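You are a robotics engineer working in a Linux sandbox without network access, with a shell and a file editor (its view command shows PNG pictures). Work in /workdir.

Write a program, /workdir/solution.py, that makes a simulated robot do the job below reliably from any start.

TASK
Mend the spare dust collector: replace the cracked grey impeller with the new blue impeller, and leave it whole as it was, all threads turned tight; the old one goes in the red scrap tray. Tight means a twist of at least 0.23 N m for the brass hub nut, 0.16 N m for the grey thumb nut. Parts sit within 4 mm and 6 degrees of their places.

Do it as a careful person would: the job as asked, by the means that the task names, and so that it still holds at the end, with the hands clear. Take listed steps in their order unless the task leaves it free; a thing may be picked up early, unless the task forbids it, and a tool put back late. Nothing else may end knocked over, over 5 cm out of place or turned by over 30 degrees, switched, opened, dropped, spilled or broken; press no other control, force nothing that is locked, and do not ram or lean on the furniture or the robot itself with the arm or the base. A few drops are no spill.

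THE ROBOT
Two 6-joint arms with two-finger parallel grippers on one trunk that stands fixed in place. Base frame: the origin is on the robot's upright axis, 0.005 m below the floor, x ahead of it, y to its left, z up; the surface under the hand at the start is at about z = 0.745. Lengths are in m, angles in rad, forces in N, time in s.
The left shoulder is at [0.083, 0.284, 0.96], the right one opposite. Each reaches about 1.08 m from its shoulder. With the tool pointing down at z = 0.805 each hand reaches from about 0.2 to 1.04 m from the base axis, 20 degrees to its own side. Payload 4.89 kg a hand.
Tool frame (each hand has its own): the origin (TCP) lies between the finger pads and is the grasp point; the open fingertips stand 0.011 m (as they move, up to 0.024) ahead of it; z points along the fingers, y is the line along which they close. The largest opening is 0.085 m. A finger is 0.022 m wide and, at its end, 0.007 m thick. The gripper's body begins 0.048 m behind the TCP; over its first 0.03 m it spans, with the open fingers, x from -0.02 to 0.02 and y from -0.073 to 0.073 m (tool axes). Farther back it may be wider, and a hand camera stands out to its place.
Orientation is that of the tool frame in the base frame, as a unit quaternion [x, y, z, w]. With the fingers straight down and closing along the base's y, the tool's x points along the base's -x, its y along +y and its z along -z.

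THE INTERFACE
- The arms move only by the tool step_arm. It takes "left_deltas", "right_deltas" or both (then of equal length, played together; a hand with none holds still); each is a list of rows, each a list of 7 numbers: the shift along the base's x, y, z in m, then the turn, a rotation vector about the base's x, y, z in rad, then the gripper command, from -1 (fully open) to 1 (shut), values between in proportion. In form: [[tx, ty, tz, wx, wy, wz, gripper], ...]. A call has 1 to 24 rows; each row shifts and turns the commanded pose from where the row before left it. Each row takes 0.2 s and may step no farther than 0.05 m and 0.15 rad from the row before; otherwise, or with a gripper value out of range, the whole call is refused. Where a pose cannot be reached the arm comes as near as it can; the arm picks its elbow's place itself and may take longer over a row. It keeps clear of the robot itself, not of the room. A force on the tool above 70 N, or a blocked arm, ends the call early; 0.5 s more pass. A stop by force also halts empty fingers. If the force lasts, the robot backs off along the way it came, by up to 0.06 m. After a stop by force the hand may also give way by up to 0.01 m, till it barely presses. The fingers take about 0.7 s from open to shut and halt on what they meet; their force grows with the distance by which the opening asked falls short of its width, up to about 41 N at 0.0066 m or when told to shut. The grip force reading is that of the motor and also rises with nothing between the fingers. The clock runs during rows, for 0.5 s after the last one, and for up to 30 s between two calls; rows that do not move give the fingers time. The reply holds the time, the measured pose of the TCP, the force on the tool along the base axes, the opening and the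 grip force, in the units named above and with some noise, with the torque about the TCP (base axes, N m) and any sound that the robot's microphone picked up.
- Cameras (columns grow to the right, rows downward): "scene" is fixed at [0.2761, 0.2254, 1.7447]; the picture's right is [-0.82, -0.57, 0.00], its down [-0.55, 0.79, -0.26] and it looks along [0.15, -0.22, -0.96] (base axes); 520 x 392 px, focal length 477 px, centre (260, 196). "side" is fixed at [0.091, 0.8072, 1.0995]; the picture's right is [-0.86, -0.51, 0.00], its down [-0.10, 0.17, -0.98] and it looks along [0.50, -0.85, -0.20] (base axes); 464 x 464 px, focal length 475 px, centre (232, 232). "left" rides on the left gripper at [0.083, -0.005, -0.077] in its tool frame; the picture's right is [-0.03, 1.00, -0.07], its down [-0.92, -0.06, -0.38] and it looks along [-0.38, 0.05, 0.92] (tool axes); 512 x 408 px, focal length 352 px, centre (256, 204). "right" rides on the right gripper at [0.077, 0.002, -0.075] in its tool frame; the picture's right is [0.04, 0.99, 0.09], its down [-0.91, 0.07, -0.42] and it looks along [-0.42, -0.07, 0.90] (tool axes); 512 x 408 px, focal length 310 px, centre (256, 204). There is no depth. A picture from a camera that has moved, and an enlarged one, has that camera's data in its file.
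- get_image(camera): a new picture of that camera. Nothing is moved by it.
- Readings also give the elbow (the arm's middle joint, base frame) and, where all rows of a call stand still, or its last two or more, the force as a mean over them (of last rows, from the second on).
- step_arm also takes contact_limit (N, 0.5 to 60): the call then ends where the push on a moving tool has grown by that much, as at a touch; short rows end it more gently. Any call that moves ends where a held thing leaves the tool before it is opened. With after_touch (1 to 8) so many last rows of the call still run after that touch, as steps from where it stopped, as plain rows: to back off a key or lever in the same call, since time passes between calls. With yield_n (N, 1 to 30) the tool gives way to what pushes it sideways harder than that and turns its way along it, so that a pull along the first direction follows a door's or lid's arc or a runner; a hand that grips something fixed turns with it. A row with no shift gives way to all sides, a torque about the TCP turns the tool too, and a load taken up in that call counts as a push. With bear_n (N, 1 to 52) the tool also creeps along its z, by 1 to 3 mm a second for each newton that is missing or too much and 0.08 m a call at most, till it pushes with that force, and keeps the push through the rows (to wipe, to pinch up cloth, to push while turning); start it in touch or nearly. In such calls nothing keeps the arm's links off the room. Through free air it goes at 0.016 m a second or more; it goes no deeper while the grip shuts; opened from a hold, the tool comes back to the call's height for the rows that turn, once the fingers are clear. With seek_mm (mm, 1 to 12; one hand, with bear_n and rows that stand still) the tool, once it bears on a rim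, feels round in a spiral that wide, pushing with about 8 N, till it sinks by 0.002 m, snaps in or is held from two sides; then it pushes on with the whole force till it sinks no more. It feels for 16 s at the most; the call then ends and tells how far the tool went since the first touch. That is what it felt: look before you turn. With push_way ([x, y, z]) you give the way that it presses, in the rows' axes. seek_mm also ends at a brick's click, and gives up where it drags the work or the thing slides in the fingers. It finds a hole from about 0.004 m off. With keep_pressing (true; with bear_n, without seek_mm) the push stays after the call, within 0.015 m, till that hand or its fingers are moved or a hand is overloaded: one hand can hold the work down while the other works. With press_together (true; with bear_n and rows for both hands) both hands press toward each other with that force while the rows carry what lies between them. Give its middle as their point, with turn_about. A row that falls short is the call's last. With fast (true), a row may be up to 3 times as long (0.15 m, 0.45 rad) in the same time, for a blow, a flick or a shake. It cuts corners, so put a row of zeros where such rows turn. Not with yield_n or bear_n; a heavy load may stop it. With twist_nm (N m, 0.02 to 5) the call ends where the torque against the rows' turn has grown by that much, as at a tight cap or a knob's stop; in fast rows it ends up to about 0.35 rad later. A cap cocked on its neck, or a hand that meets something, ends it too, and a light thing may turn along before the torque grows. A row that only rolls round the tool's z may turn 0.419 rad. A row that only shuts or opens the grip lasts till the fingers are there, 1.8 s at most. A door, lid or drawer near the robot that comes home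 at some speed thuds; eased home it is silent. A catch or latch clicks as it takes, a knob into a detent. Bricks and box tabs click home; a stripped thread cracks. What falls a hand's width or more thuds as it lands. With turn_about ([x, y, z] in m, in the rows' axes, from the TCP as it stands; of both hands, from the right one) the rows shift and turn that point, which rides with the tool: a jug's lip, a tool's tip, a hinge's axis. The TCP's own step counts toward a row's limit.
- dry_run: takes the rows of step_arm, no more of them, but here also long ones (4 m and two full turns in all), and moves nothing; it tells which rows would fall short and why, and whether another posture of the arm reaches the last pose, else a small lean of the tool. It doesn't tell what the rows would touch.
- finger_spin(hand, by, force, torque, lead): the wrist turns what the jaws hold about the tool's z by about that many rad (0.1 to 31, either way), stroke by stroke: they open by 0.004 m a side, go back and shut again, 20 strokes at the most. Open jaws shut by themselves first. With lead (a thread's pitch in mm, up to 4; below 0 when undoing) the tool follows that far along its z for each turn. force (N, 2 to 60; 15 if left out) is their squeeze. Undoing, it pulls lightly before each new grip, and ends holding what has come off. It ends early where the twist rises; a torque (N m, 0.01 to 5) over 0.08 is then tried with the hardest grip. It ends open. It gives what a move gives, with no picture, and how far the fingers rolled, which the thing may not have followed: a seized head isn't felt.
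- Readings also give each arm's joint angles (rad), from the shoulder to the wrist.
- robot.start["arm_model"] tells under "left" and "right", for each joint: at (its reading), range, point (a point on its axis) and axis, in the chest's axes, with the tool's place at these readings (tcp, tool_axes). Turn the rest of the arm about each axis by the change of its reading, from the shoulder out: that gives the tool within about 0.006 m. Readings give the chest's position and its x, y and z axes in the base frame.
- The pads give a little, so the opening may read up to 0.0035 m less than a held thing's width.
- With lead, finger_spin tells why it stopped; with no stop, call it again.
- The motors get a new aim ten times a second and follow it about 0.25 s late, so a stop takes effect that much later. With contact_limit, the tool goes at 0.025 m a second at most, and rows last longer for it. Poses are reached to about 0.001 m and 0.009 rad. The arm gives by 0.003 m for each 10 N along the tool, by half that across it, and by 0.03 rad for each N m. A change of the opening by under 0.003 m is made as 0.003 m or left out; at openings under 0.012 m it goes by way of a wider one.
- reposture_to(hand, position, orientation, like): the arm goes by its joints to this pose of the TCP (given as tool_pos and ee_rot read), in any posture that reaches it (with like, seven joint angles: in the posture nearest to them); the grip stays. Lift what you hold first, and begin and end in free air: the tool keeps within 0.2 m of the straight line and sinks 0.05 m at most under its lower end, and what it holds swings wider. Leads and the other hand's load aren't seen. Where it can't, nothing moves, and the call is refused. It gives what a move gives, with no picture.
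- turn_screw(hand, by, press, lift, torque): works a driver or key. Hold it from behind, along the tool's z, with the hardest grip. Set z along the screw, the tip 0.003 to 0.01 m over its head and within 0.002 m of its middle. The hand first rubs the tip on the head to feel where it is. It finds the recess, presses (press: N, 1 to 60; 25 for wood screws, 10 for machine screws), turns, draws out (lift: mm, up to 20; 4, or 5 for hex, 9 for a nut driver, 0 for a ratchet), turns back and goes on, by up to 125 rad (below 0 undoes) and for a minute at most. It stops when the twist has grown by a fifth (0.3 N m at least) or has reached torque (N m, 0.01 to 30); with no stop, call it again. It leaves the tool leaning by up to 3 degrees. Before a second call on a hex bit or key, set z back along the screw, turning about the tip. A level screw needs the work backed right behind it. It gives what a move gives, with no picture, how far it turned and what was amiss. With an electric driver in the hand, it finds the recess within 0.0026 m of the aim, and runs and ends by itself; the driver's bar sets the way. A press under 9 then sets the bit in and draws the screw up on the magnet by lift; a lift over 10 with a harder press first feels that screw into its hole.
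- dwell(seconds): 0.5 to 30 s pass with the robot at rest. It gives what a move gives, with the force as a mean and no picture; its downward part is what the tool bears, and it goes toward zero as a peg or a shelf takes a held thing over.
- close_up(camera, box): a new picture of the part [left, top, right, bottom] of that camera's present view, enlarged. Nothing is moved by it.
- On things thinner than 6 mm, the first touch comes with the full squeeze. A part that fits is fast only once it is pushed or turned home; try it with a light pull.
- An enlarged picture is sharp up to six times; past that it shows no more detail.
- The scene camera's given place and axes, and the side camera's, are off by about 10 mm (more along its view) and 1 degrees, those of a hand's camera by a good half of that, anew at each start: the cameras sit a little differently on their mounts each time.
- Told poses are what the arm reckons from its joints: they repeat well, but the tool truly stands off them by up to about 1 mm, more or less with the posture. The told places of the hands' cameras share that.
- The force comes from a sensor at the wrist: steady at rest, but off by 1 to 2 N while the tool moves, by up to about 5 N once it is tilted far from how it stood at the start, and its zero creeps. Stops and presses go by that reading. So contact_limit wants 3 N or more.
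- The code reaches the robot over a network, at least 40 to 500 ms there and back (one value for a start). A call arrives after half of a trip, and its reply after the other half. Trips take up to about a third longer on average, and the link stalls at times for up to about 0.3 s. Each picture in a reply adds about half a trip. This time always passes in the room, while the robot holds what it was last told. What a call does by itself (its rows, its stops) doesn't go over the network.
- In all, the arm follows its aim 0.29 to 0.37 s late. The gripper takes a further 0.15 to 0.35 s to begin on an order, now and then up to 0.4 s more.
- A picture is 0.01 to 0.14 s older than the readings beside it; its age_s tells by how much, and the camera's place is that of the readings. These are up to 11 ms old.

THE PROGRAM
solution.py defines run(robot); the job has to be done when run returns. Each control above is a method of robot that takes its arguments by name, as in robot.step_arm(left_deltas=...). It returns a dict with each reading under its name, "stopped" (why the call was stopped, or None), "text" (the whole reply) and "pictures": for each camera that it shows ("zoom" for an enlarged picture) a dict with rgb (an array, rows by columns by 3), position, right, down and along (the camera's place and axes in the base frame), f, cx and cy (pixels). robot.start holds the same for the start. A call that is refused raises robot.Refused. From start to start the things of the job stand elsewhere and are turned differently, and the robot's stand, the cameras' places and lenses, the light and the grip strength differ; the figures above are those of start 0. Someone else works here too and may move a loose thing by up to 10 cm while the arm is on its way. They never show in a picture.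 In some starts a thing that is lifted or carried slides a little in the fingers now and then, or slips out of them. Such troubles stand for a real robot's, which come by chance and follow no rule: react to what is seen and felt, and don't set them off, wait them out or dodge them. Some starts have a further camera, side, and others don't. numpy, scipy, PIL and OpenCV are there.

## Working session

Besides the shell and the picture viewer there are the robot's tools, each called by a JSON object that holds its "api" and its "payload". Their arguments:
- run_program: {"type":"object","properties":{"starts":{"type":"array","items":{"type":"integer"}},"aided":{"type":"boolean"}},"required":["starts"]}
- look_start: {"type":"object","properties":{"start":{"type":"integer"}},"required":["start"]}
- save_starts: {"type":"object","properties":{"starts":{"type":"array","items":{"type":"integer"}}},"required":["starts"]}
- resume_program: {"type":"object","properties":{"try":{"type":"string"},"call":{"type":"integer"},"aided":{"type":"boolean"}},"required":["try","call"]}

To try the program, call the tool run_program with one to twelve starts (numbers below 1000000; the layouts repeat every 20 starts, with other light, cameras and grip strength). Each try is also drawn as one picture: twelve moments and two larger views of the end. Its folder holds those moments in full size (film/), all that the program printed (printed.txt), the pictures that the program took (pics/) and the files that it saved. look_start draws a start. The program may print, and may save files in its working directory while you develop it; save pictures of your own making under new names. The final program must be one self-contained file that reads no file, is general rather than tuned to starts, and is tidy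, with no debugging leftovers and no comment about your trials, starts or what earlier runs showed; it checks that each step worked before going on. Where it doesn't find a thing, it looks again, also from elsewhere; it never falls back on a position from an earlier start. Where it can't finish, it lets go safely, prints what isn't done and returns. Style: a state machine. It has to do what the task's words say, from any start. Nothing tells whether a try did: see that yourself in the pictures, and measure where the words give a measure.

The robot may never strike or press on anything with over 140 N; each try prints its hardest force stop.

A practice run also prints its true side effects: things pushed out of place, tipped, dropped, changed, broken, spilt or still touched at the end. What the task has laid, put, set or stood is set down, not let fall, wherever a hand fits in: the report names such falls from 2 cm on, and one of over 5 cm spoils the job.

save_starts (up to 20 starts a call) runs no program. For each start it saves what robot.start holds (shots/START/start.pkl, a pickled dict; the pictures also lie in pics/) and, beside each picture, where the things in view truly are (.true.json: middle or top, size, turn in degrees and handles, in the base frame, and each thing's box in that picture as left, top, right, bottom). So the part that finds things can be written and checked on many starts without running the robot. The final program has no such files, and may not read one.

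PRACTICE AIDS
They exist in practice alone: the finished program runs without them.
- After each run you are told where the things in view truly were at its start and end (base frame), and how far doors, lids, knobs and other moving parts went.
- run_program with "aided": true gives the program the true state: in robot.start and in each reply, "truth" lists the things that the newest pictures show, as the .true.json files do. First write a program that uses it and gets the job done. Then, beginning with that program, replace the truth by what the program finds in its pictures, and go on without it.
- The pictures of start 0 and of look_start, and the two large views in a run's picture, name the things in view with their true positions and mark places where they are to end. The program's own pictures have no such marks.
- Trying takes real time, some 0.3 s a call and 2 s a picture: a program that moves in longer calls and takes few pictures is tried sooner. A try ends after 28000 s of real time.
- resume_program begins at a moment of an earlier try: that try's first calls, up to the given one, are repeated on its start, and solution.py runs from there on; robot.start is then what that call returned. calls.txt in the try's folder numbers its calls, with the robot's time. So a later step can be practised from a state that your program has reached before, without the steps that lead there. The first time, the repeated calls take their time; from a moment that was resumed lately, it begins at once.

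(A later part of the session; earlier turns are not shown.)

```bash
cd /workdir && cat src/5_job.py
```

```text
# --------------------------------------------------------------------------- workbench

class Workbench:
    """What is known of the things on the table, and the moves that find and handle them."""

    def __init__(self, robot):
        self.robot = robot
        self.arms = [Arm(robot, "left"), Arm(robot, "right")]
        self.table = Table(NOMINAL_TABLE_Z)
        self.case, self.tray = Thing("case", CASE), Thing("scrap tray", TRAY)
        self.thumb_nuts = [
            Part(f"{which} thumb nut", THUMB_NUT, (x, 94.3), STUD_TOP, (0, 3.2, 0), 22.2, 11, 0.16)
            for which, x in (("first", -STUD_X), ("second", STUD_X))]
        self.grille = Part("grille", GRILLE, (0, 74.2), STUD_TOP, (PAD_Y, 22, 0), 29, 20)
        self.filter = Part("filter", FILTER, (0, 74), 78, (0, 8, np.pi / 2), 9.3, 4.7)
        self.guard = Part("fan guard", GUARD, (0, 65.6), STUD_TOP, (0, 1.2, np.pi / 2), 9.3, 9)
        self.hub_nut = Part("hub nut", HUB_NUT, (0, 43.3), SHAFT_TOP, (0, 3.2, np.pi / 4), 22, 11, 0.23)
        self.old_impeller, self.new_impeller = [
            Part(name, shape, (0, 23), SHAFT_TOP, (0, 11.5, np.pi / 4), 31.7, 11)
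            for name, shape in (("cracked impeller", OLD_IMPELLER), ("blue impeller", NEW_IMPELLER))]
        self.covers = [*self.thumb_nuts, self.grille, self.filter, self.guard, self.hub_nut]
        self.parts = [*self.covers, self.old_impeller, self.new_impeller]
        self.load, self.in_hand = None, None
        self.tried_grasps = []

    # ---- where things are

    def others(self, *excepted):
        return [thing for thing in (self.case, self.tray, *self.parts)
                if thing.pose is not None and thing not in excepted]

    def seat(self, part):
        return self.case.pose @ part.seat

    def is_seated(self, part):
        if part.pose is None or part.askew or part is self.load:
            return False
        error = self.seat(part).inverse() @ part.nearest_twin(part.pose, self.case.pose.yaw)
        return (np.hypot(*error.p[:2]) < 2.5 * MM and abs(error.p[2]) < 2 * MM and error.tilt < 0.04
                and (part.round or abs(error.yaw) < 0.06))

    def is_on_thread(self, part):
        return part.torque and not part.askew and flat_distance(part.pose.p, self.seat(part).p) < 5 * MM

    def resting_heights(self, thing):
        """The heights at which the thing can lie, each with what bears it (None: the table)."""
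        heights = [(self.table.z, None)]
        if thing in self.parts:
            seat_z = self.seat(thing).p[2]
            rise = np.clip(thing.pose.p[2] - seat_z, 0, THREAD_LENGTH) if thing.torque else 0
            heights.append((seat_z + rise, self.case))
            if thing.round and self.tray.pose is not None:
                heights.append((self.table.z + TRAY_FLOOR, self.tray))
        return heights

    def bearer_at(self, point):
        return next((thing for thing in (self.case, self.tray)
                     if thing.pose is not None and thing.covers(point)), None)

    def is_borne(self, part, pose):
        """Tell whether the part could rest in that pose, on the table or on a thing that lies there."""
        lowest = min(pose.apply(part.underside + z * UP)[:, 2].min() for z in (0, part.height))
        tops = [thing.top for thing in self.others(part) if thing.covers(pose.p, part.radius)]
        return self.table.z - 7 * MM < lowest < max(tops, default=self.table.z) + 7 * MM

    # ---- moving

    @property
    def cargo(self):
        """The load's underside, in the hand's axes."""
        return self.in_hand.apply(self.load.underside) if self.load else NO_CARGO

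    def route(self, start, goal, cargo, relief):
        """A low way to above goal, straight or round one corner: its poses after start."""
        arm = self.arm

        def height(*corners):
            points = [arm.outline(pose.at_height(0), cargo) for a, b in zip(corners, corners[1:])
                      for pose in arm.path(a, b, 0.015, 0.2)]
            return self.table.depth(np.vstack(points), relief).max() + 0.015

        start, goal = start.at_height(0), goal.at_height(0)
        z, way = height(start, goal), [goal]
        if len(cargo) and z > max(self.case.top + 0.07, height(start, start), height(goal, goal)) + 0.02:
            straight = arm.path(start, goal)
            for aside in np.vstack([ring(0.07, 0, 6), ring(0.14, 0, 8), ring(0.22, 0, 10)]):
                corner = straight[len(straight) // 2].shifted(aside)
                lower = height(start, corner, goal)
                if lower < z - 0.015 and arm.reaches_easily(corner.p):
                    z, way = lower, [corner, goal]
        return [pose.at_height(z) for pose in way]

    def cross(self, goal):
        """Go up, and across to above goal."""
        arm = self.arm
        if flat_distance(arm.aim.p, goal.p) > 0.012 or arm.aim.angle_to(goal) > 0.2:
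            *corners, end = self.route(arm.aim, goal, self.cargo, self.table.relief(self.others(self.load)))
            z = max(end.p[2], min(arm.aim.p[2], goal.p[2]))
            if z > arm.aim.p[2] + MM:
                arm.move(arm.aim.at_height(z))
            if not self.load:
                arm.roll_to(arm.wrist(goal))
            for corner in corners:
                arm.move(corner.at_height(z))
            arm.move(goal.at_height(max(z, goal.p[2])))

    def lower(self, goal):
        """Go down to goal; by feel from the height at which something may be in the way."""
        arm = self.arm
        relief = np.maximum(self.table.relief(self.others(self.load)), self.table.z + LOOSE_THINGS_HEIGHT)
        drop = arm.aim.p[2] - goal.p[2]
        risky = min(self.table.depth(arm.outline(goal, self.cargo), relief).max() + 0.005, drop)
        if risky < 2 * MM:
            arm.move(goal, pause=1)
            return
        if drop > risky + 0.01:
            arm.move(goal.shifted((arm.aim.p - goal.p) * risky / drop))
        if arm.feel(goal, force=5, stride=5 * MM, pause=1):
            raise Setback("the hand met something on its way down")

    def travel(self, goal):
        self.cross(goal)
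        self.lower(goal)

    def rest(self, arm):
        z = self.table.z + OVERVIEW
        arm.move(arm.aim.at_height(z))
        arm.move(Pose([0.32, 0.68 * arm.sign, z]))

    def clash(self, hand, relief):
        return float(self.table.depth(self.arm.outline(hand), relief).clip(0, None).sum())

    def usual_yaw(self, part):
        """The hand's yaw for a part in the unit, with the camera on the robot's side."""
        return wrap(self.case.pose.yaw + part.grip.yaw, np.pi / 2 if part.round else np.pi)

    def hindrance(self, part, hand):
        """How much of the hand would meet other things on its way to gripping the part in that pose."""
        points = hand.apply(hand_underside(part.opening))
        points[:, 2] = points[:, 2].clip(points[:, 2].min() + 4.5 * MM, None)
        motor = Thing("motor", MOTOR, self.case.pose, self.case.scale)
        return sum(thing.screen().hides(points, hand.apply(10 * UP), skin=-1).sum()
                   for thing in (motor, *self.others(part)) if flat_distance(thing.pose.p, hand.p) < 0.28)

    def is_hemmed_in(self, part):
        return (bool(part.torque) and not self.is_on_thread(part)
                and all(self.hindrance(part, hand) for hand in part.grasps()))

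    def roomiest(self, part, *choices):
        """The pose of the hand that keeps clear best and has not failed; from the first choice that serves."""
        arm, relief = self.arm, self.table.relief(self.others(part))
        in_unit = self.case.covers(choices[0][0].p) and not part.askew

        def cost(offer):
            rank, hand = offer
            hindrance = self.hindrance(part, hand)
            failures = sum(flat_distance(hand.p, tried.p) < 0.02 and hand.angle_to(tried) < 0.3
                           for tried in self.tried_grasps)
            return (abs(arm.wrist(hand)) > WRIST_RANGE, not arm.reaches(hand.apply(HAND_LENGTH * UP), 0.015),
                    failures + 2.5 * (hindrance > 0), hindrance, rank,
                    (0 if in_unit else 50 * self.clash(hand, relief)) + abs(wrap(hand.yaw - self.usual_yaw(part))))

        return min(((rank, hand) for rank, hands in enumerate(choices) for hand in hands), key=cost)[1]

    def grasp(self, part):
        """The hand's pose for gripping the part where it is."""
        return self.roomiest(part, *(part.makeshift_grasps() if part.askew else [part.grasps()]))

    def delivery(self, place):
        """The hand's pose that puts its load at place."""
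        turns = self.load.turns if self.load.round else [Pose()]
        return self.roomiest(self.load, [place @ turned @ self.in_hand.inverse() for turned in turns])

    def choose_spot(self, part, arms, margins=(0.035, 0.022, 0.012), toward=0 * UP, turned=0.0):
        """A roomy place for the part, a short, low way from the unit and in the arms' reach; or None."""
        things = self.others(part) + [Thing(other.name, other.shape, other.spot, other.scale)
                                      for other in self.parts if other.spot and other is not part]
        relief = self.table.relief(things)
        start = Pose((self.seat(part) @ part.grip).p, yaw=self.usual_yaw(part))
        cargo = (start.inverse() @ self.seat(part)).apply(part.underside)
        shortlist = []
        for margin in margins:
            offers = []
            for spot in self.table.free_spots(part, self.case.pose.yaw + turned, things, margin):
                hand = Pose((spot @ part.grip).p, yaw=start.yaw + turned)
                if all(arm.reaches_easily(hand.p) for arm in arms):
                    cramped = self.clash(hand, relief) - margin
                    offers.append((flat_distance(spot.p, self.case.pose.p + toward) + 10 * cramped, spot, hand))
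            for cost, spot, hand in sorted(offers, key=lambda offer: offer[0])[:400:20]:
                shortlist.append((cost + 3 * self.route(start, hand, cargo, relief)[0].p[2], spot))
        return min(shortlist, key=lambda offer: offer[0])[1] if shortlist else None

    def spot_for(self, part, arms=()):
        """The part's place on the table; a new one where that is taken or beyond these arms."""
        if part.spot and all(arm.reaches((part.spot @ part.grip).p) for arm in arms):
            laid = Thing(part.name, part.shape, part.spot, part.scale)
            cells = self.table.cells[laid.covers(self.table.cells, 0.005)]
            if not any(thing.covers(cells).any() for thing in self.others(part)):
                return part.spot
        for turned in (0, -wrap(self.case.pose.yaw, np.pi / 2)):
            part.spot = self.choose_spot(part, arms or [self.arm], turned=turned)
            if part.spot:
                return part.spot
        raise Hopeless(f"there is no room on the table for the {part.name}")

    def plan_spots(self):
        """Reserve a place for each part that comes off; packed to one side where room is short."""
        needs = [(part, [self.arm]) for part in sorted(self.covers, key=lambda part: -part.radius)]
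        if not self.arm.reaches_easily(self.tray.pose.p):
            needs.insert(0, (self.old_impeller, self.arms))
        tight = itertools.product([(0.012,)], ring(0.6, 0, 8), (0, -wrap(self.case.pose.yaw, np.pi / 2)))
        for packing in [(), *tight]:
            for part in self.parts:
                part.spot = None
            for part, arms in needs:
                part.spot = self.choose_spot(part, arms, *packing)
            if all(part.spot for part, _ in needs):
                return
        raise Hopeless("there is no room on the table for the parts")

    # ---- looking

    def scene_view(self):
        return View(self.robot.get_image(camera="scene")["pictures"]["scene"], np.zeros(6))

    def look_from(self, hand):
        self.travel(Pose(self.arm.within_reach(hand.p), yaw=hand.yaw))
        if self.load:
            self.load.pose = self.arm.pose @ self.in_hand
        return self.arm.look()

    def look_over(self, hand):
        """Look from that pose, or from above it where other things leave no room."""
        hand = Pose(self.arm.within_reach(hand.p), yaw=hand.yaw)
        relief = self.table.relief(self.others(self.load), overhang=0 if self.load else 0.08)
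        depth = self.table.depth(self.arm.outline(hand, self.cargo), relief).max()
        return self.look_from(hand.shifted(max(depth + 0.015, 0) * UP))

    def pose_beside(self, hand, offset):
        """The hand's pose over the unit, shifted by offset and swung round to where it can stay low."""
        arm, relief = self.arm, self.table.relief(self.others(self.load))

        def cost(pose):
            ways = [self.route(a, b, self.cargo, relief) for a, b in ((arm.aim, pose), (pose, hand))]
            return (not arm.reaches_easily(pose.p) or abs(arm.wrist(pose)) > WRIST_RANGE,
                    max(pose.p[2], *(way[0].p[2] for way in ways)) + 0.01 * abs(wrap(pose.yaw - hand.yaw)))

        return min((self.case.pose @ Pose(yaw=angle) @ self.case.pose.inverse() @ hand.shifted(offset)
                    for angle in np.linspace(-2.8, 2.8, 15)), key=cost)

    def overviews(self, around):
        """Views from high above a point and from places about it."""
        for offset in ((0, 0), (-0.22, 0), (-0.18, 0.3), (-0.18, -0.3), (0.05, 0.3), (0.05, -0.3)):
            yield self.look_from(Pose([*around[:2] + offset, self.table.z + OVERVIEW]))

    def sightings(self, thing, view, anywhere):
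        """Where the thing may lie in the view: at its believed place, or else level anywhere."""
        others = [other.screen() for other in self.others(thing)]
        heights = self.resting_heights(thing)

        def rests(point, bearer):
            return thing not in self.parts or self.bearer_at(point) is bearer

        starts = [thing.pose] if thing.askew else [
            thing.pose.levelled().at_height(z) for z, bearer in heights
            if thing.pose and rests(thing.pose.p, bearer)]
        found = [fit(thing, [view], start, LYING, others, 4 * MM) for start in starts]
        if anywhere and not any(sighting.sure for sighting in found):
            strays = [fit(thing, [view], start, LYING, others) for z, bearer in heights
                      for start in candidates(thing, view, z)
                      if rests(start.p, bearer) and self.table.is_open(start.p)]
            found += [s for s in strays if thing.shape.folds or shows_bore(thing, s.pose, view)]
        return apart_from_twins([sighting for sighting in found if sighting.good], thing, self.others(thing))

    def recognise(self, thing, *views, anywhere=True):
        """Update the thing's pose from the views; tell whether it shows there."""
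        def merit(sighting):
            return sighting.score - min(flat_distance(sighting.pose.p, (thing.pose or sighting.pose).p), 0.15)

        found = [sighting for view in views for sighting in self.sightings(thing, view, anywhere)]
        if found:
            pose = max(found, key=merit).pose
            thing.pose = thing.nearest_twin(pose, (thing.pose or pose).yaw)
        return bool(found)

    def search(self, thing):
        """Look for the thing from high up, and last with the scene camera; tell whether it shows."""
        if any(self.recognise(thing, view) for view in self.overviews(thing.pose.p)):
            return True
        self.rest(self.arm)
        return self.recognise(thing, self.scene_view())

    def locate(self, part):
        """Find the part and measure its pose from close above it; tell whether that worked."""
        for _ in range(4):
            if part.askew and not self.locate_fallen(part):
                part.askew = False
                return False
            if part.askew:
                return True
            believed = part.pose
            view = self.look_from(self.grasp(part).shifted((0.075 if part.torque else 0.12) * UP))
            if self.case.covers(believed.p) and not self.locate_unit(view):
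                self.search_unit()
            if not self.recognise(part, view):
                part.askew = not self.search(part)
            elif flat_distance(part.pose.p, believed.p) < 0.02:
                part.askew = self.is_hemmed_in(part)
                return True
        part.askew = True
        return False

    def locate_fallen(self, part):
        """Find a part that may lean or lie on other things; tell whether it shows.

        The hand looks at its last known place, for a nut behind each wall of the unit, then all around.
        """
        part.pose = part.pose.levelled().at_height(self.table.z)
        self.arm.grip(WIDE_OPEN)
        places = [Pose(part.pose.p + way) for way in np.vstack([0 * UP, ring(0.2, 0, 6), ring(0.4, 0, 12)])]
        if part.torque:
            places[1:1] = [self.case.pose @ Pose(yaw=k * np.pi / 2) @ Pose([-0.04, 0, 0]) for k in range(4)]
        needed = 0.62 if "brass" in part.shape.paint else 0.78
        for place in places:
            sighting = self.table.is_open(place.p) and self.sight_fallen(part, place)
            if sighting and (sighting.score < 0.88 or flat_distance(sighting.pose.p, place.p) > 0.05):
                sighting = self.sight_fallen(part, Pose(sighting.pose.p, place.R).at_height(self.table.z))
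            if sighting and sighting.score > needed and self.is_borne(part, sighting.pose):
                break
        else:
            return False
        self.arm.grip(part.opening)
        part.pose = part.nearest_twin(sighting.pose, part.pose.yaw)
        if part.pose.tilt < 0.03:
            part.pose, part.askew = part.pose.levelled(), False
            part.askew = not (self.is_seated(part) or self.is_on_thread(part))
        return True

    def sight_fallen(self, part, place):
        above = self.arm.with_wrist(place.p + (0.2 if part.torque else 0.25) * UP,
                                    np.clip(self.arm.wrist(place), -2.5, 2.5))
        views = [self.look_over(above @ Pose([-0.02, aside, rise]))
                 for aside, rise in ((0, 0.05), (0.07, 0), (-0.07, 0))]
        if not part.torque:
            return fallen_fit(part, views, place.p, self.others(part))
        on_stud = fit(part, views, self.seat(part).shifted(THREAD_LENGTH / 2 * UP), LEVEL, self.others(part))
        return on_stud if on_stud.sure else fallen_nut_fit(part, views, place.p, self.others(part))

    def unit_things(self):
        return [self.case] + [part for part in self.others(self.case, self.tray, self.load)
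                              if self.case.covers(part.pose.p) and not part.askew
                              and part.pose.p[2] > self.table.z + 0.01]

    def shift_unit(self, plate, pose):
        """Move the case, and all that sits in it, so that this plate comes to pose."""
        motion = (pose @ plate.pose.inverse()).levelled()
        for thing in self.unit_things():
            thing.pose = motion @ thing.pose

    def locate_unit(self, view):
        """Refine the unit's pose from its upper frame; tell whether that shows where it should."""
        plate = next(filter(self.is_seated, (self.grille, self.guard)), self.case)
        others = [thing.screen() for thing in self.others(plate)]
        sighting = fit(plate, [view], plate.pose, LYING, others, 5 * MM)
        support = sighting.support * min(1.0, sighting.share / 0.1) - 0.18 * (sighting.paint < 0.5)
        if support > 0.62:
            self.shift_unit(plate, sighting.pose)
        return support > 0.5 and flat_distance(sighting.pose.p, plate.pose.p) < 1.5 * MM

    def search_unit(self):
        """Look for the unit from high up, then measure its pose from close above it."""
        top = next(filter(self.is_seated, (self.grille, self.filter, self.guard)), self.case)
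        for view in self.overviews(self.case.pose.p):
            starts = [top.nearest_twin(start, top.pose.yaw)
                      for start in candidates(top, view, top.pose.p[2], top.pose.p, 0.3)]
            sighting = best_fit(top, [view], [top.pose, *starts], LYING, self.others(*self.unit_things()))
            if sighting and sighting.sure:
                self.shift_unit(top, sighting.pose)
                self.locate_unit(self.look_from(Pose(self.case.pose.p + 0.22 * UP)))
                return

    def locate_load(self, view):
        """Measure how the load sits in the fingers: as it was gripped, lower, or tipped."""
        part, hand = self.load, self.arm.pose
        held = hand @ self.in_hand
        lower = [held.shifted(-slide * UP) for slide in MM * np.arange(0, 10, 3)]
        tipped = [hand @ Pose(R=turn([0, angle, 0])) @ hand.inverse() @ pose
                  for pose in lower[:3] for angle in (-0.24, -0.12, 0, 0.12, 0.24)]
        guesses = [(lower, SLID_NUT)] if part.torque else [([held], LYING), (lower, LEVEL), (tipped, ANY_POSE)]
        best = None
        for starts, spread in guesses:
            if not best or best.score < 0.88:
                sighting = best_fit(part, [view], starts, spread)
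                if sighting and (not best or sighting.score > best.score + 0.12):
                    best = sighting
        if not best:
            raise Setback(f"the {part.name} has shifted in the fingers")
        part.pose = Pose(best.pose.p, hand.R) if part.torque else best.pose
        self.in_hand = hand.inverse() @ part.pose

    def measure_tray(self, views):
        """Find the tray in one of the views, then take its pose and size from above it."""
        for rough in filter(None, (find_tray(view, self.table.z) for view in views)):
            view = self.look_from(Pose(rough.p + (-0.05, 0, OVERVIEW)))
            start = find_tray(view, self.table.z) or rough
            sighting = max((fit(Thing(self.tray.name, TRAY, scale=scale), [view], start, ANY_SIZE, reach=6 * MM)
                            for scale in (1.07, 1.01, 0.95)), key=lambda s: s.score)
            if sighting.good:
                self.tray.pose, self.tray.scale = sighting.pose, sighting.scale
                return
        raise Setback("the tray is nowhere to be seen")

    def sight_all_round(self, thing):
        """Views of a thing from six sides, and where each of them shows it."""
        views, sightings = [], []
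        size = 0.5 + thing.radius / 0.25
        for wrist, aside, height in ((0, 0, 0.27), (0, 0.08, 0.23), (0, -0.08, 0.23),
                                     (-1.7, 0, 0.16), (1.7, 0, 0.16), (0, 0, 0.13)):
            above = self.arm.with_wrist(thing.pose.p + (thing.height + height * size) * UP, wrist)
            view = self.look_from(above @ Pose([0, aside * size, 0]))
            sighting = rough_fit(thing, view)
            if sighting:
                sighting = sighting._replace(pose=thing.nearest_twin(sighting.pose, thing.pose.yaw))
                thing.pose = sighting.pose.levelled().at_height(thing.pose.p[2])
                views.append(view)
                sightings.append(sighting)
        if len(views) < 5:
            raise Setback(f"the hand camera does not make out the {thing.name}")
        return views, sightings

    def adopt_calibration(self, thing, result):
        if result.support < 0.75:
            raise Setback(f"the views of the {thing.name} do not agree")
        thing.pose, self.arm.mount, self.arm.calibrated = result.pose, result.mount, True

    # ---- handling

    def reach_for(self, part):
        """Bring the open fingers around the part, with a last look on the way down."""
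        arm = self.arm
        arm.grip(part.opening)
        believed, hand = part.pose, self.grasp(part)
        self.tried_grasps.append(hand)
        self.travel(hand @ Pose(0.05 * UP))
        seen = part.on_edge or self.recognise(part, arm.look(), anywhere=False)
        if not (seen or part.askew) or flat_distance(believed.p, part.pose.p) > 4 * MM:
            raise Setback(f"the {part.name} is no longer where it was")
        hand = part.pose @ believed.inverse() @ hand
        entry = part.full_height - part.grip.p[2] + 0.028 + 0.008 * part.askew
        self.lower(hand @ Pose(entry * UP))
        arm.correct(0.6 * MM)
        if arm.feel(hand) and arm.pose.p[2] > hand.p[2] + (5 if part.askew else 2.5) * MM:
            raise Setback(f"the fingers met something above the {part.name}")
        if part.round and not part.askew:
            arm.settle(hand.at_height(max(hand.p[2], arm.aim.p[2])), 0.45 * MM)

    def close_on(self, part):
        self.arm.grip(SHUT)
        if not part.fills(self.arm.gap):
            raise Setback(f"the fingers did not close on the {part.name}")
        self.tried_grasps.clear()

    def take(self, part):
        """Count the part as held; a nut on edge, held by its rim, is to be set down so that it topples flat."""
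        hand, pose = self.arm.pose, part.pose
        part.askew = part.on_edge
        if part.on_edge:
            by_rim = abs(hand.R[:, 1] @ pose.R[:, 2]) < 0.7
            topple = by_rim * (TOPPLE if hand.R[2, 0] < -0.1 else -TOPPLE)
            middle = Pose(pose.apply(part.height / 2 * UP), yaw=hand.yaw)
            pose = middle @ Pose(R=turn([0, topple, 0])) @ Pose(-part.radius * UP)
        self.load, self.in_hand = part, hand.inverse() @ pose

    def let_go(self):
        self.load.pose = self.arm.pose @ self.in_hand
        self.arm.grip(self.load.opening)
        self.load = None

    def load_height(self):
        return (self.arm.pose @ self.in_hand).p[2]
```

```bash
cd /workdir && cat src/6_states.py
```

```text
# --------------------------------------------------------------------------- the job

Step = namedtuple("Step", "goal part")
TAKE_OFF, SCRAP, FIT = "take off", "scrap", "fit"


class Repair(Workbench):
    """The state machine: each state is a method that returns the next one."""

    def __init__(self, robot):
        super().__init__(robot)
        self.steps = ([Step(TAKE_OFF, part) for part in self.covers]
                      + [Step(SCRAP, self.old_impeller), Step(FIT, self.new_impeller)]
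                      + [Step(FIT, part) for part in reversed(self.covers)]
                      + [Step(SCRAP, self.old_impeller)])
        self.tries = defaultdict(Counter)
        self.resume = self.survey
        self.views = []
        self.place = None
        self.unit_in_doubt = False

    @property
    def step(self):
        return self.steps[0]

    @property
    def part(self):
        return self.step.part

    def run(self):
        state = self.survey
        while state:
            try:
                state = state()
            except (Setback, self.robot.Refused, ValueError, cv2.error) as trouble:
                print(f"Setback: {trouble}")
                state = self.recover
            except Hopeless as trouble:
                print(f"Giving up: {trouble}")
                state = self.retreat

    def count_try(self, what, limit):
        self.tries[self.step][what] += 1
        if self.tries[self.step][what] > limit:
            raise Hopeless(f"too many tries to {self.step.goal} the {self.part.name}")

    # ---- getting to know the table

    def survey(self):
        """Find the unit with the scene camera, or else with a hand's camera."""
        for arm in self.arms:
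            self.rest(arm)
        z = NOMINAL_TABLE_Z + self.grille.seat.p[2]
        for view in itertools.chain([self.scene_view()], self.overviews(np.array([0.6, 0.1]))):
            sighting = best_fit(self.grille, [view], candidates(self.grille, view, z), LEVEL, reach=6 * MM)
            if sighting:
                self.grille.pose = sighting.pose.at_height(z)
                self.arms.sort(key=lambda arm: flat_distance(arm.shoulder, self.grille.pose.p))
                self.rest(self.arm)
                return self.measure_unit
        raise Setback("the dust collector is nowhere to be seen")

    def measure_unit(self):
        """Calibrate the hand camera on the grille, and take the grille's height by touch."""
        arm, grille = self.arm, self.grille
        arm.grip(WIDE_OPEN)
        self.views, sightings = self.sight_all_round(grille)
        rough = calibrate(grille, self.views, sightings, 0.02)
        self.adopt_calibration(grille, rough)
        grille.scale = rough.scale
        arm.grip(0.02)
        reach = grille.height + fingertip_reach(arm.gap)
        touch = Pose(grille.pose.apply([0, 0.015, reach]), yaw=arm.aim.yaw)
        arm.move(touch.shifted(0.045 * UP))
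        arm.feel(touch.shifted(-0.045 * UP), stride=2.5 * MM)
        arm.move(arm.aim.shifted(8 * MM * UP))
        if not arm.feel(arm.aim.shifted(-0.02 * UP), stride=2 * MM):
            raise Setback("the fingers did not find the grille")
        grille.pose = grille.pose.at_height(arm.pose.p[2] - reach)
        arm.move(touch.shifted(0.08 * UP))
        result = calibrate(grille, self.views, sightings, 0.3 * MM)
        self.adopt_calibration(grille, result)
        for thing in (self.case, *self.parts):
            thing.scale = result.scale
        steel = np.array(grid((-72, 72), (-70, -40, 40, 70), GRILLE.height)) * grille.mm
        arm.gains = white_balance(self.views, grille.pose.apply(steel))
        self.case.pose = grille.pose @ grille.seat.inverse()
        for part in (*self.covers, self.old_impeller):
            part.pose = self.seat(part)
        self.table = Table(self.case.pose.p[2])
        return self.chart_table

    def chart_table(self):
        """Find the tray, the blue impeller, and a free place for each part that comes off."""
        self.arm.grip(WIDE_OPEN)
        views, scene = list(self.overviews(self.case.pose.p)), self.scene_view()
        self.measure_tray([*views, scene])
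        if not (self.recognise(self.new_impeller, *views) or self.recognise(self.new_impeller, scene)):
            raise Setback("the blue impeller is nowhere to be seen")
        for view in self.views:
            view.remount(self.arm.mount)
        self.table.chart(views + self.views, self.others())
        self.plan_spots()
        self.resume = self.inspect
        return self.inspect

    # ---- one step after the other

    def inspect(self):
        """Look at the present step's part: the step is done, or the part says what to do."""
        goal, part = self.step
        self.count_try("inspect", 18)
        self.arm.grip(part.opening)
        if self.unit_in_doubt and not (part.askew and not part.round):
            self.use(self.arms[0])
            self.search_unit()
            self.unit_in_doubt = False
        if not self.locate(part):
            self.make_way(margin=0.15)
            raise Setback(f"the {part.name} cannot be made out")
        part.threaded = self.is_on_thread(part)
        if self.is_done():
            del self.tries[self.steps.pop(0)]
            if goal != TAKE_OFF:
                part.spot = None
            if not self.steps:
                return self.retreat
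            self.use(self.arms[0])
            return self.inspect
        if part.threaded:
            self.reach_for(part)
            return self.screw_down if goal == FIT else self.loosen
        if self.hindrance(part, self.grasp(part)) and self.make_way(margin=0):
            return self.inspect
        return self.pick_up

    def is_done(self):
        goal, part = self.step
        if part.askew:
            return False
        if goal == FIT:
            return part.tight and part.threaded if part.torque else self.is_seated(part)
        if goal == SCRAP:
            return self.tray.covers(part.pose.p, -0.04)
        return self.bearer_at(part.pose.p) is None

    def use(self, arm):
        if arm is not self.arm:
            self.rest(self.arm)
            self.arm = arm

    def make_way(self, margin):
        """Plan to take out an impeller under which the hub nut may have fallen; tell whether there is one."""
        nut = self.hub_nut
        for impeller, goal in ((self.new_impeller, FIT), (self.old_impeller, SCRAP)):
            bearer = self.bearer_at(impeller.pose.p)
            if self.part is nut and bearer and bearer.covers(nut.pose.p, margin) and not nut.threaded:
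                self.steps[:0] = [Step(TAKE_OFF, impeller), Step(TAKE_OFF, nut), Step(goal, impeller)]
                nut.askew = True
                return True
        return False

    def pick_up(self):
        """Grip the part with an arm that can take it on, and lift it off its guide."""
        goal, part = self.step
        self.place = (self.spot_for(part) if goal == TAKE_OFF
                      else self.tray.pose if goal == SCRAP else self.seat(part))
        deliver = {TAKE_OFF: self.lay_down, SCRAP: self.scrap, FIT: self.line_up}[goal]
        able = [arm for arm in self.arms if arm.reaches((part.pose @ part.grip).p)]
        if not able:
            raise Hopeless(f"the {part.name} is out of reach")
        direct = [arm for arm in able if arm.reaches((self.place @ part.grip).p)]
        if not direct or part.askew:
            self.place, deliver = self.spot_for(part, direct[:1] or self.arms), self.lay_down
        if (direct or able)[0] is not self.arm:
            self.use((direct or able)[0])
            if not self.arm.calibrated:
                self.adopt_calibration(part, calibrate(part, *self.sight_all_round(part), 0.3 * MM))
            return self.inspect
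        rise = 0.04 if part.askew else 6 * MM + part.guided * self.case.covers(part.pose.p)
        self.reach_for(part)
        self.close_on(part)
        self.take(part)
        gripped = self.arm.aim
        if all(self.arm.feel(gripped.shifted(rise * UP), force) for force in (7, 10, 15)):
            self.arm.feel(gripped, force=7)
            self.let_go()
            raise Setback(f"the {part.name} sticks")
        self.check_grip()
        return deliver

    def lay_down(self):
        """Set the load down at the chosen place, by touch."""
        part, arm = self.load, self.arm
        self.check_grip()
        hand = self.delivery(self.place)
        self.cross(hand)
        touched = (arm.feel(hand.shifted(0.012 * UP), force=5, stride=5 * MM)
                   or arm.feel(hand.shifted(-0.012 * UP), stride=2 * MM))
        self.check_grip()
        if not touched or self.load_height() > self.place.p[2] + 9 * MM:
            self.table.bare &= self.table.distances(self.place.p) > 0.03
            part.spot = None
            raise Setback(f"the {part.name} did not come to rest where it should")
        self.let_go()
        return self.inspect

    def scrap(self):
        """See that the tray is still there, and lay the load into its middle."""
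        for _ in range(3):
            believed = self.tray.pose
            view = self.look_from(self.delivery(believed).shifted(0.11 * UP))
            if not self.recognise(self.tray, view):
                self.search(self.tray)
            elif flat_distance(believed.p, self.tray.pose.p) < 0.02 and self.arm.reaches(believed.p):
                self.place = self.tray.pose.shifted(TRAY_FLOOR * UP)
                return self.lay_down
        raise Setback("the tray is not to be found in this arm's reach")

    def line_up(self):
        """Bring the load over the unit, and measure where both of them are."""
        part = self.load
        for _ in range(3):
            believed = self.seat(part)
            hand = self.delivery(believed.at_height(self.case.top + 0.02))
            if part is self.grille:
                hand = self.pose_beside(hand, self.case.pose.R @ (0, 0.12, 0.05))
            elif part is self.guard:
                hand = self.pose_beside(hand, hand.R @ (-0.05, 0, 0.09))
            view = self.look_over(hand)
            self.locate_load(view)
            if not (self.locate_unit(view) or self.tries[self.step]["recover"]):
                break
            if flat_distance(believed.p, self.seat(part).p) < 0.02:
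                return self.insert
        raise Setback("the unit cannot be made out")

    def insert(self):
        """Lower the load onto its guide; where it catches, try again beside that place."""
        part, arm = self.load, self.arm
        end = self.seat(part).shifted(THREAD_LENGTH * bool(part.torque) * UP)
        above = self.seat(part).shifted((part.guided + 4 * MM) * UP)
        self.travel(self.delivery(above))
        for offset in MM * np.vstack([(0, 0, 0), (0, 0, 0), ring(1.5, 0, 4), ring(2.8, 0, 6)]):
            arm.settle(self.delivery(above).shifted(offset), 0.4 * MM, lever=0 if part.round else 0.075)
            if self.ease_down(end.p[2]):
                if part.torque:
                    part.pose = end
                    return self.screw_down
                if not part.round:
                    arm.wiggle()
                self.let_go()
                return self.inspect
            arm.move(arm.aim.at_height(self.delivery(above).p[2]), stride=0.01)
        raise Setback(f"the {part.name} does not go onto its seat")

    def ease_down(self, z):
        """Lower the load, wiggling it where it catches; tell whether it has come down to z."""
        arm, last = self.arm, np.inf
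        while True:
            touched = arm.feel(arm.aim.shifted((z - self.load_height() - 9 * MM) * UP), stride=2.4 * MM)
            self.check_grip()
            if not touched:
                raise Setback(f"the {self.load.name} met nothing at its seat")
            if self.load_height() < z + SEATED:
                return True
            if self.load_height() > last - 0.4 * MM:
                self.locate_load(arm.look())
                return self.load_height() < z + SEATED
            last = self.load_height()
            arm.wiggle()

    def check_grip(self):
        if not self.load.fills(self.arm.gap):
            raise Setback(f"the {self.load.name} slipped out of the fingers")

    # ---- threads

    def wind_back(self, nut, wrist):
        """Open the fingers and turn the wrist to that angle, at the height of the nut."""
        arm = self.arm
        arm.grip(nut.opening)
        arm.roll(wrist - arm.wrist(arm.aim), (nut.pose @ nut.grip).p[2] - arm.aim.p[2])
        arm.correct(0.8 * MM)

    def advance(self, nut, rise):
        """Reckon the nut to have gone so far up its thread; give its height over the seat."""
        seat_z = self.seat(nut).p[2]
        height = np.clip(nut.pose.p[2] + rise - seat_z, 0, THREAD_LENGTH)
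        nut.pose = nut.pose.at_height(seat_z + height)
        return height

    def loosen(self):
        """Turn the nut while holding the unit down, with a new grip each time, till it goes easily."""
        nut, arm = self.part, self.arm
        nut.tight, nut.tight_passes = False, 0
        for _ in range(12):
            self.wind_back(nut, -WRIST_RANGE)
            zero = arm.twist
            self.close_on(nut)
            gripped_z = arm.aim.p[2]
            arm.move(arm.aim.shifted(-PRESS * UP))
            arm.roll(0.9, -1.5 * MM, swing=0.1)
            loose = abs(arm.twist - zero) < 0.15
            arm.move(arm.aim.at_height(gripped_z))
            if loose:
                return self.unscrew
        raise Setback(f"the {nut.name} does not come loose")

    def unscrew(self):
        """Turn the nut up its thread stroke by stroke, till a light pull lifts it."""
        nut, arm = self.part, self.arm
        for _ in range(11):
            angle = WRIST_RANGE - arm.wrist(arm.aim)
            if arm.roll(angle, angle * RISE_PER_RADIAN, twist_nm=0.25):
                raise Setback(f"the {nut.name} does not turn freely")
            if self.advance(nut, angle * RISE_PER_RADIAN) > THREAD_LENGTH - 0.6 * MM:
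                self.take(nut)
                if not arm.feel(arm.aim.shifted(7 * MM * UP), stride=2 * MM):
                    nut.threaded = False
                    self.in_hand, self.place = Pose(self.in_hand.p * UP), self.spot_for(nut)
                    return self.lay_down
                self.load = None
            self.wind_back(nut, -WRIST_RANGE)
            self.close_on(nut)
        raise Setback(f"the {nut.name} does not come off")

    def screw_down(self):
        """Turn the nut down its thread stroke by stroke, the last ones slowly, till it bears."""
        nut, arm = self.part, self.arm
        nut.threaded = True
        for _ in range(11):
            if not self.load:
                self.wind_back(nut, WRIST_RANGE)
                self.close_on(nut)
            self.load = None
            arm.move(arm.aim.shifted(-2 * MM * UP))
            angle = -WRIST_RANGE - arm.wrist(arm.aim)
            rise = angle * RISE_PER_RADIAN
            if self.advance(nut, rise) < 1.2 * MM:
                if arm.roll(angle, rise, swing=0.125, twist_nm=0.1):
                    return self.tighten
            elif arm.roll(angle, rise, twist_nm=0.15):
                break
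        self.steps.insert(0, Step(TAKE_OFF, nut))
        raise Setback(f"the {nut.name} does not run down its thread")

    def tighten(self):
        """Turn the nut on in small steps, holding the unit down, till the twist is well over tight.

        Weak fingers slip round before that; then it has to peak over tight in three passes.
        """
        nut, arm = self.part, self.arm
        self.count_try("tighten", 14)
        self.advance(nut, -THREAD_LENGTH)
        self.wind_back(nut, min(arm.wrist(arm.aim) + 1.5, WRIST_RANGE))
        zero = arm.twist
        self.close_on(nut)
        arm.move(arm.aim.shifted(-PRESS * UP))
        twists = []
        while len(twists) < 18 and sum(twists[-5:-1]) / 4 < nut.torque + 0.1:
            arm.roll(-0.06, -0.1 * MM)
            twists.append(arm.twist - zero)
        held, peak = (np.convolve(twists, np.ones(n) / n, "valid").max() for n in (4, 2))
        nut.tight_passes += peak > nut.torque + 0.01
        nut.tight = nut.tight_passes >= 3 or (held > nut.torque + 0.07 and twists[-1] > nut.torque / 2)
        arm.move(arm.aim.at_height(arm.pose.p[2] + MM))
        arm.grip(nut.opening)
        return self.inspect if nut.tight else self.tighten if nut.tight_passes else self.screw_down

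    # ---- endings

    def recover(self):
        """Get the hand free and look afresh; a part that is still held is laid on the table first."""
        self.count_try("recover", 10)
        arm, part = self.arm, self.part
        arm.aim = arm.pose
        if self.load and not part.fills(arm.gap):
            self.let_go()
            part.askew = True
        elif not self.load:
            part.askew |= self.resume == self.inspect and self.tries[self.step]["recover"] > 1
            if arm.opening == SHUT:
                arm.grip(min(max(arm.gap + 0.008, part.opening), WIDE_OPEN))
        if not arm.back_off() and self.load:
            self.let_go()
            arm.back_off()
        self.unit_in_doubt = True
        if self.load:
            self.place = self.spot_for(part)
            return self.lay_down
        return self.resume

    def retreat(self):
        """Lower a part that is still held until it rests, let go, and take the hand out of the way."""
        try:
            if self.load:
                self.arm.feel(self.arm.aim.at_height(self.table.z + 0.02))
            if self.arm.opening == SHUT:
                self.arm.grip(self.part.opening)
            self.rest(self.arm)
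        except (Setback, self.robot.Refused) as trouble:
            print(f"The hand could not withdraw: {trouble}")
        return self.report

    def report(self):
        for goal, part in dict.fromkeys(self.steps):
            print(f"Not done: {goal} the {part.name}")
        if not self.steps:
            print("The dust collector is mended.")


def run(robot):
    Repair(robot).run()
```

```bash
cd /workdir && cat src/3_arm.py && cat src/dev.py
```

```text
# --------------------------------------------------------------------------- arm

DOWN = np.diag([-1.0, 1.0, -1.0])
WIDE_OPEN, SHUT = 0.085, 0.0
ROWS_PER_CALL = 24
WRIST_RANGE = 2.9
HAND_LENGTH = 0.26
TOUCH, OVERLOAD = 3.0, 32.0

HAND_OUTLINE = MM * np.array(
    grid((-12, 12), (-25, 0, 25), -24) + grid((-20, 20), (-65, -40, 40, 65), 20)
    + grid((-110, -80, -50), (-40, 0, 40), 50) + list(ring(60, 110, 10)))
NO_CARGO = np.zeros((0, 3))


class Arm:
    """One arm with its gripper and camera.

    Its poses have their origin at the TCP and z up along the hand; the fingers close
    along y and the camera sits toward -x.
    """

    def __init__(self, robot, side):
        self.robot, self.side = robot, side
        self.sign = 1 if side == "left" else -1
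        self.shoulder = np.array([0.06, 0.42 * self.sign])
        self.reply = robot.start
        self.aim, self.opening = self.pose, WIDE_OPEN
        self.mount, self.gains, self.calibrated = np.zeros(6), 1.0, False

    def read(self, name):
        return np.array(self.reply[f"{self.side}_{name}"])

    @property
    def pose(self):
        axes = Rotation.from_quat(self.read("ee_rot")).as_matrix()
        return Pose(self.read("tool_pos"), axes @ DOWN)

    @property
    def gap(self):
        return float(self.read("finger_gap"))

    @property
    def twist(self):
        """The torque with which the hand turns its load clockwise."""
        return float(self.read("ft_torque")[2])

    def reaches(self, point, margin=0.0):
        """Tell whether the hand gets there, pointing down, without meeting trunk or other arm."""
        x, y = point[:2] - self.shoulder
        return (0.22 + 3.5 * margin < np.hypot(x, y) < 0.91 - margin
                and np.arctan2(-self.sign * y, x) < 1.2 - 4 * margin)

    def reaches_easily(self, point):
        return self.reaches(point, margin=0.025)

    def within_reach(self, point):
        way = point[:2] - self.shoulder
        return np.array([*self.shoulder + unit(way) * np.clip(np.hypot(*way), 0.28, 0.86), point[2]])

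    def heading(self, point):
        x, y = point[:2] - self.shoulder
        return np.arctan2(y, x) + self.sign * np.arcsin(min(1, 0.135 / np.hypot(x, y)))

    def wrist(self, pose):
        return wrap(pose.yaw - self.heading(pose.p))

    def with_wrist(self, point, angle):
        return Pose(point, yaw=self.heading(point) + angle)

    def outline(self, pose, cargo=NO_CARGO):
        """Points on the underside of the hand, of what it carries, and of the wrist's housing."""
        housing = MM * (np.vstack([ring(60, 0, 8), 0 * UP]) + (-100, -127 * self.sign, 0))
        return np.vstack([pose.apply(HAND_OUTLINE), pose.apply(cargo),
                          self.with_wrist(pose.apply(0.18 * UP), 0).apply(housing)])

    def path(self, start, goal, stride=0.045, swing=0.14):
        """Poses from start to goal, turning the way that the wrist's range allows."""
        spin = self.wrist(goal) + self.heading(goal.p) - self.wrist(start) - self.heading(start.p)
        tip = turn_vector(goal.R @ (turn(spin * UP) @ start.R).T)
        count = int(np.ceil(max(1, np.linalg.norm(goal.p - start.p) / stride,
                                (abs(spin) + np.linalg.norm(tip)) / swing)))
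        return [Pose(start.p + t * (goal.p - start.p), turn(t * tip) @ turn(t * spin * UP) @ start.R)
                for t in np.linspace(0, 1, count + 1)]

    def row(self, shift=(0, 0, 0), rotation=(0, 0, 0)):
        return [float(value) for value in (*shift, *rotation, 1 - 2 * self.opening / WIDE_OPEN)]

    def play(self, rows, **limits):
        """Send the rows; tell whether something stopped them."""
        for first in range(0, len(rows), ROWS_PER_CALL):
            batch = rows[first:first + ROWS_PER_CALL]
            self.reply = self.robot.step_arm(**{f"{self.side}_deltas": batch}, **limits)
            if self.reply["stopped"] or "out of reach" in self.reply["text"]:
                self.aim = self.pose
                return bool(self.reply["stopped"])
            for row in batch:
                self.aim = Pose(self.aim.p + row[:3], turn(row[3:6]) @ self.aim.R)
        return False

    def glide(self, goal, stride, pause=0, **limits):
        poses = self.path(self.aim, goal, stride)
        rows = [self.row(b.p - a.p, turn_vector(b.R @ a.R.T)) for a, b in zip(poses, poses[1:])]
        return self.play(rows + pause * [self.row()], **limits)

    def move(self, goal, stride=0.045, pause=0):
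        if self.glide(goal, stride, pause):
            raise Setback(f"the {self.side} arm was stopped: {self.reply['stopped']}")
        if np.linalg.norm(self.read("ft_force")) > OVERLOAD:
            raise Setback(f"the {self.side} hand bears on something")

    def feel(self, goal, force=TOUCH, stride=4 * MM, pause=0):
        """Go slowly toward goal; tell whether the hand met something."""
        start, way = self.pose.p, goal.p - self.aim.p
        met = (self.glide(goal, stride, pause, contact_limit=force)
               or (start + way - self.pose.p) @ unit(way) > 3.5 * MM)
        if met:
            self.aim = self.pose
        return met

    def back_off(self):
        """Draw the hand back along its axis; tell whether it came free."""
        for _ in range(8):
            pressing = self.read("ft_force")[2] > 5
            if not self.feel(self.aim @ Pose(0.04 * UP), force=6):
                self.aim = self.pose
                return True
            if not pressing:
                break
        return False

    def wiggle(self):
        """Press down lightly and circle; then follow the hand to where it has slid."""
        start = self.pose.p
        circle = np.vstack([0 * UP, ring(0.8, -1.5, 5), ring(1.3, -2.2, 7), -2.2 * UP]) * MM
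        self.play([self.row(shift) for shift in np.diff(circle, axis=0)])
        self.move(self.aim.shifted(self.pose.p - start - circle[-1]))

    def settle(self, goal, tolerance=0.3 * MM, lever=0.0):
        self.move(goal)
        self.correct(tolerance, lever)

    def correct(self, tolerance, lever=0.0):
        """Nudge the hand until points within lever of the TCP stand where they are meant to."""
        goal = self.aim
        for leniency in np.linspace(1, 2, 7):
            shift, tip = self.pose.p - goal.p, turn_vector(self.pose.R @ goal.R.T)
            aside = np.hypot(*shift[:2]) + lever * abs(tip[2]) / 2
            if max(aside / tolerance, abs(shift[2]) / (0.8 * MM)) < leniency:
                return
            self.aim = Pose(goal.p + 0.7 * shift, turn(0.7 * tip) @ goal.R)
            self.move(goal)

    def grip(self, opening):
        if opening != self.opening:
            self.opening = opening
            self.play([self.row()])

    def roll(self, angle, rise=0.0, swing=0.41, pause=0, **limits):
        """Turn about the hand's own axis; tell whether something stopped it."""
        count = max(1, int(np.ceil(abs(angle) / swing)))
        row = self.row(rise / count * UP, angle / count * self.aim.R[:, 2])
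        return self.play(count * [row] + pause * [self.row()], **limits)

    def roll_to(self, wrist):
        angle = wrist - self.wrist(self.aim)
        if abs(angle) > 0.3 and self.roll(angle):
            raise Setback(f"the {self.side} wrist was stopped: {self.reply['stopped']}")

    def look(self):
        picture = self.robot.get_image(camera=self.side)["pictures"][self.side]
        view = View(picture, self.mount, self.gains)
        view.blockers = [Thing("fingers", finger_shape(self.gap), self.pose @ Pose(R=DOWN), 1.0)]
        return view

# ---- dev harness
import sys, pickle, time, traceback, os
np.set_printoptions(precision=4, suppress=True, linewidth=200)
INJECT = {'': 0.3}
class Spy:
    def __init__(s, r):
        s.r = r; s.Refused = r.Refused; s.start = r.start; s.n = 0; s.t = 0; s.truth = {}; s.state = ''
        rng = np.random.default_rng(int(r.start['pictures']['scene']['rgb'].sum()) if 'scene' in r.start.get('pictures', {}) else 0)
        s.plan = {(g, p): rng.uniform(0.03, 0.33) for g in ('take off', 'scrap', 'fit') for p in ('first thumb nut', 'second thumb nut', 'grille', 'filter', 'fan guard', 'hub nut', 'cracked impeller', 'blue impeller') if rng.random() < INJECT.get(p, INJECT.get('', 0))}
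    def __getattr__(s, name):
        if name.startswith('__'): raise AttributeError(name)
        def call(**kw):
            s.n += 1
            try:
                key = s.job.steps and (s.job.step.goal, s.job.part.name) if s.__dict__.get('job') else None
                hk = [k for k in kw if 'deltas' in k]
                cut = None
                if INJECT and hk and len(kw) == 1 and s.job.load and s.plan.get(key, 9) < 9 and s.state in ('lay_down', 'line_up', 'scrap'):
                    rows = np.array(kw[hk[0]]); run_ = np.linalg.norm(rows[:, :3], axis=1).cumsum()
                    if run_[-1] > s.plan[key] or (run_[-1] > .08 and np.abs(rows[:, :2]).sum() > .08):
                        cut = min(int(np.searchsorted(run_, s.plan[key])), len(rows) - 1); s.plan[key] = 9
                    else: s.plan[key] -= run_[-1]
                if cut is not None:
                    rows = rows[:cut + 1]; rows[max(cut - 1, 0):, 6] = 1 - 2 * (s.job.load.opening) / WIDE_OPEN
                    s.r.step_arm(**{hk[0]: rows.tolist() + 4 * [[0] * 6 + [rows[-1, 6]]]})
                    o = dict(s.r.step_arm(**{hk[0]: [[0] * 6 + [1]]})); o['stopped'] = 'INJECTED DROP %s %s' % key
                else: o = getattr(s.r, name)(**kw)
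            except s.r.Refused as e:
                print('  #%d REFUSED' % s.n, name, e); raise
            s.t = o.get('t', s.t)
            if o.get('pictures'):
                for c, p in o['pictures'].items():
                    q = dict(p); q['rgb'] = cv2.imencode('.png', p['rgb'])[1]; q['truth'] = o.get('truth')
                    pickle.dump(q, open('p%04d.pkl' % s.n, 'wb')); p['n'] = s.n
                    print('  #%d pic %s' % (s.n, c))
                for t in o.get('truth') or []:
                    if 'centre' in t and any(k in t['name'] for k in ('case', 'nut', 'grille', 'filter', 'guard', 'impeller', 'tray')) and 'goal' not in t['name']:
                        key = (t['name'], tuple(t['centre']), t['yaw'], t['tilt'])
                        if key not in s.truth: s.truth[key] = 1; print('      T', t['name'], t['centre'], t['yaw'], t['tilt'], t['foot_top_z'])
            else:
                h = 'right' if 'right_deltas' in kw else 'left'
                rows = np.array(kw.get(h + '_deltas', [[0] * 7]))
                ex = ' | '.join(l for l in o['text'].split('\n') if not l.startswith(('left_', 'right_', 'chest', 't:')) and 'joints allow' not in l)
                R = Pose(R=Rotation.from_quat(o[h + '_ee_rot']).as_matrix() @ DOWN)
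                print('  #%d %.0f %s %s n%d d%s w%.2f' % (s.n, s.t, name[:4], h[0], len(rows), (rows[:, :3].sum(0) * 1e3).round(1).tolist(), rows[:, 5].sum()), {k: v for k, v in kw.items() if 'deltas' not in k} or '',
                      o[h + '_tool_pos'], 'y%.1f t%.1f' % (np.degrees(R.yaw), np.degrees(R.tilt)), 'F', o[h + '_ft_force'], 'T', o[h + '_ft_torque'], 'g', o[h + '_finger_gap'], o[h + '_gripper_force'], ex[:230])
            return o
        return call
_fit, _view = fit, View.__init__
def _vinit(self, picture, *a):
    _view(self, picture, *a); self.n = picture.get('n')
View.__init__ = _vinit
def fit(thing, views, start, spread=LYING, others=(), reach=3 * MM):
    s = _fit(thing, views, start, spread, others, reach)
    who = sys._getframe(1).f_code.co_name
    if s.score > 0.45 or len(views) == 1 and who not in ('<listcomp>', 'fallen_fit'):
        if not any(f.name == 'rough_fit' for f in traceback.extract_stack(limit=5)):
            print('    fit', thing.name, '#%s' % views[0].n, 'dof%d' % (spread > 0).sum(), s.pose.p, 'yaw %.1f tilt %.1f sc %.3f sup %.2f paint %.2f share %.2f' % (np.degrees(s.pose.yaw), np.degrees(s.pose.tilt), s.scale, s.support, s.paint, s.share), 'moved', ((s.pose.p - start.p) * 1e3).round(1))
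    return s
class _P(pickle.Pickler):
    def persistent_id(self, o):
        if isinstance(o, Spy): return 'robot'
        for k, v in globals().items():
            if v is o and isinstance(o, (Shape, type)) and getattr(o, '__module__', __name__) == __name__: return k
class _U(pickle.Unpickler):
    def persistent_load(self, k): return self.robot if k == 'robot' else globals()[k]
def _wrap_state(name):
    f = getattr(Repair, name)
    def g(self):
        r = self.robot; r.state = name
        print('STATE', name, '%s %s' % (self.step.goal, self.part.name) if self.steps else '', 't=%.0f call=%d cpu=%.0f' % (r.t, r.n, time.process_time()))
        if name not in ('survey', 'measure_unit', 'chart_table') and self.case.pose is not None and not getattr(r, 'offline', 0) == 1:
            d = {k: v for k, v in self.__dict__.items() if k not in ('views', 'resume')}
            d['table'] = (self.table.z, self.table.bare, self.table.clutter.astype(np.float16))
            with open('ck%04d_%s.pkl' % (r.n, name), 'wb') as fh: _P(fh).dump(d)
        return f(self)
    g.__name__ = name; setattr(Repair, name, g)
for _n, _f in list(vars(Repair).items()):
    if _n in 'survey measure_unit chart_table inspect pick_up lay_down scrap line_up insert loosen unscrew screw_down tighten recover retreat give_up final_check right_up'.split(): _wrap_state(_n)
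def restore(robot, path):
    job = Repair.__new__(Repair); fresh = Repair(robot); job.__dict__.update(fresh.__dict__)
    u = _U(open(path, 'rb')); u.robot = robot; d = u.load()
    z, bare, clutter = d.pop('table'); job.__dict__.update(d); job.table = Table(z); job.table.bare = bare; job.table.clutter = clutter.astype(float)
    job.resume = job.inspect
    for p in job.parts: p.__dict__.setdefault('tight_passes', 0); p.__dict__.setdefault('threaded', False)
    return job
_tighten = Repair.tighten
def _tg(self):
    n0 = self.robot.n; r = _tighten(self); sys.stdout.flush()
    T = [float(l.split(' T [')[1].split(']')[0].split(',')[2]) for l in open('log.txt') if l.startswith('  #') and ' T [' in l and int(l.split()[0][1:]) > n0 and ' w-0.06' in l]
    print('TIGHT', self.part.name, self.part.tight, ' '.join('%d' % (100 * t) for t in T))
    return r
Repair.tighten = _tg
AWKWARD = 0
if AWKWARD:
    _left = {('take off', 'first thumb nut'): 1, ('take off', 'second thumb nut'): 1, ('take off', 'hub nut'): 1, ('fit', 'hub nut'): 2}
    def _awk(name):
        f = getattr(Repair, name)
        def g(self):
            key = (self.step.goal, self.part.name)
            if _left.get(key) and self.in_hand.tilt < 0.1:
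                _left[key] -= 1; rng = np.random.default_rng()
                inside = key[1] == 'hub nut' and (rng.random() < 0.4 or (key[0] == 'fit' and not _left[key]))
                q = turn(rng.integers(4) * np.pi / 2 * UP) @ ([rng.uniform(.015, .05), rng.uniform(-.035, .035), 0] if inside else [rng.uniform(.102, .118), rng.uniform(-.08, .08), 0])
                p = self.case.pose.apply(q)
                if key[0] == 'fit' and not inside and rng.random() < 0.6: p = self.tray.pose.apply(q * 0.5)
                self.cross(Pose(p + 0.13 * UP)); print('AWKWARD', key, (q * 1e3).round())
                self.arm.feel(self.arm.aim.at_height(self.table.z + 0.11))
                self.arm.grip(self.load.opening); self.arm.grip(SHUT)
                raise Setback('the AWKWARD DROP of %s %s' % key)
            return f(self)
        g.__name__ = name; setattr(Repair, name, g)
    _awk('lay_down'); _awk('line_up')
    _init = Repair.__init__
    def _short(self, robot): _init(self, robot); del self.steps[9:]
    Repair.__init__ = _short
RESUME = None
def run(robot):
    out = sys.stdout; sys.stdout = open('log.txt', 'w', buffering=1); spy = Spy(robot)
    try:
        if RESUME:
            import base64, zlib
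            open('resume.pkl', 'wb').write(zlib.decompress(base64.b64decode(RESUME[2])))
            if 'left_tool_pos' not in spy.start: spy.start = robot.dwell(seconds=0.5)
            job = restore(spy, 'resume.pkl'); spy.n = RESUME[0]; job.survey = getattr(job, RESUME[1])
        else: job = Repair(spy)
        spy.job = job; job.run()
    except Exception: traceback.print_exc(file=sys.stdout); print('CRASH')
    sys.stdout.flush(); sys.stdout = out
    for l in open('log.txt'):
        if l.startswith(('Setback', 'Giving', 'CRASH', 'The ')): print(l.replace('Setback: the left arm was stopped: ', '').replace('Setback: the ', '')[:80].rstrip())
```

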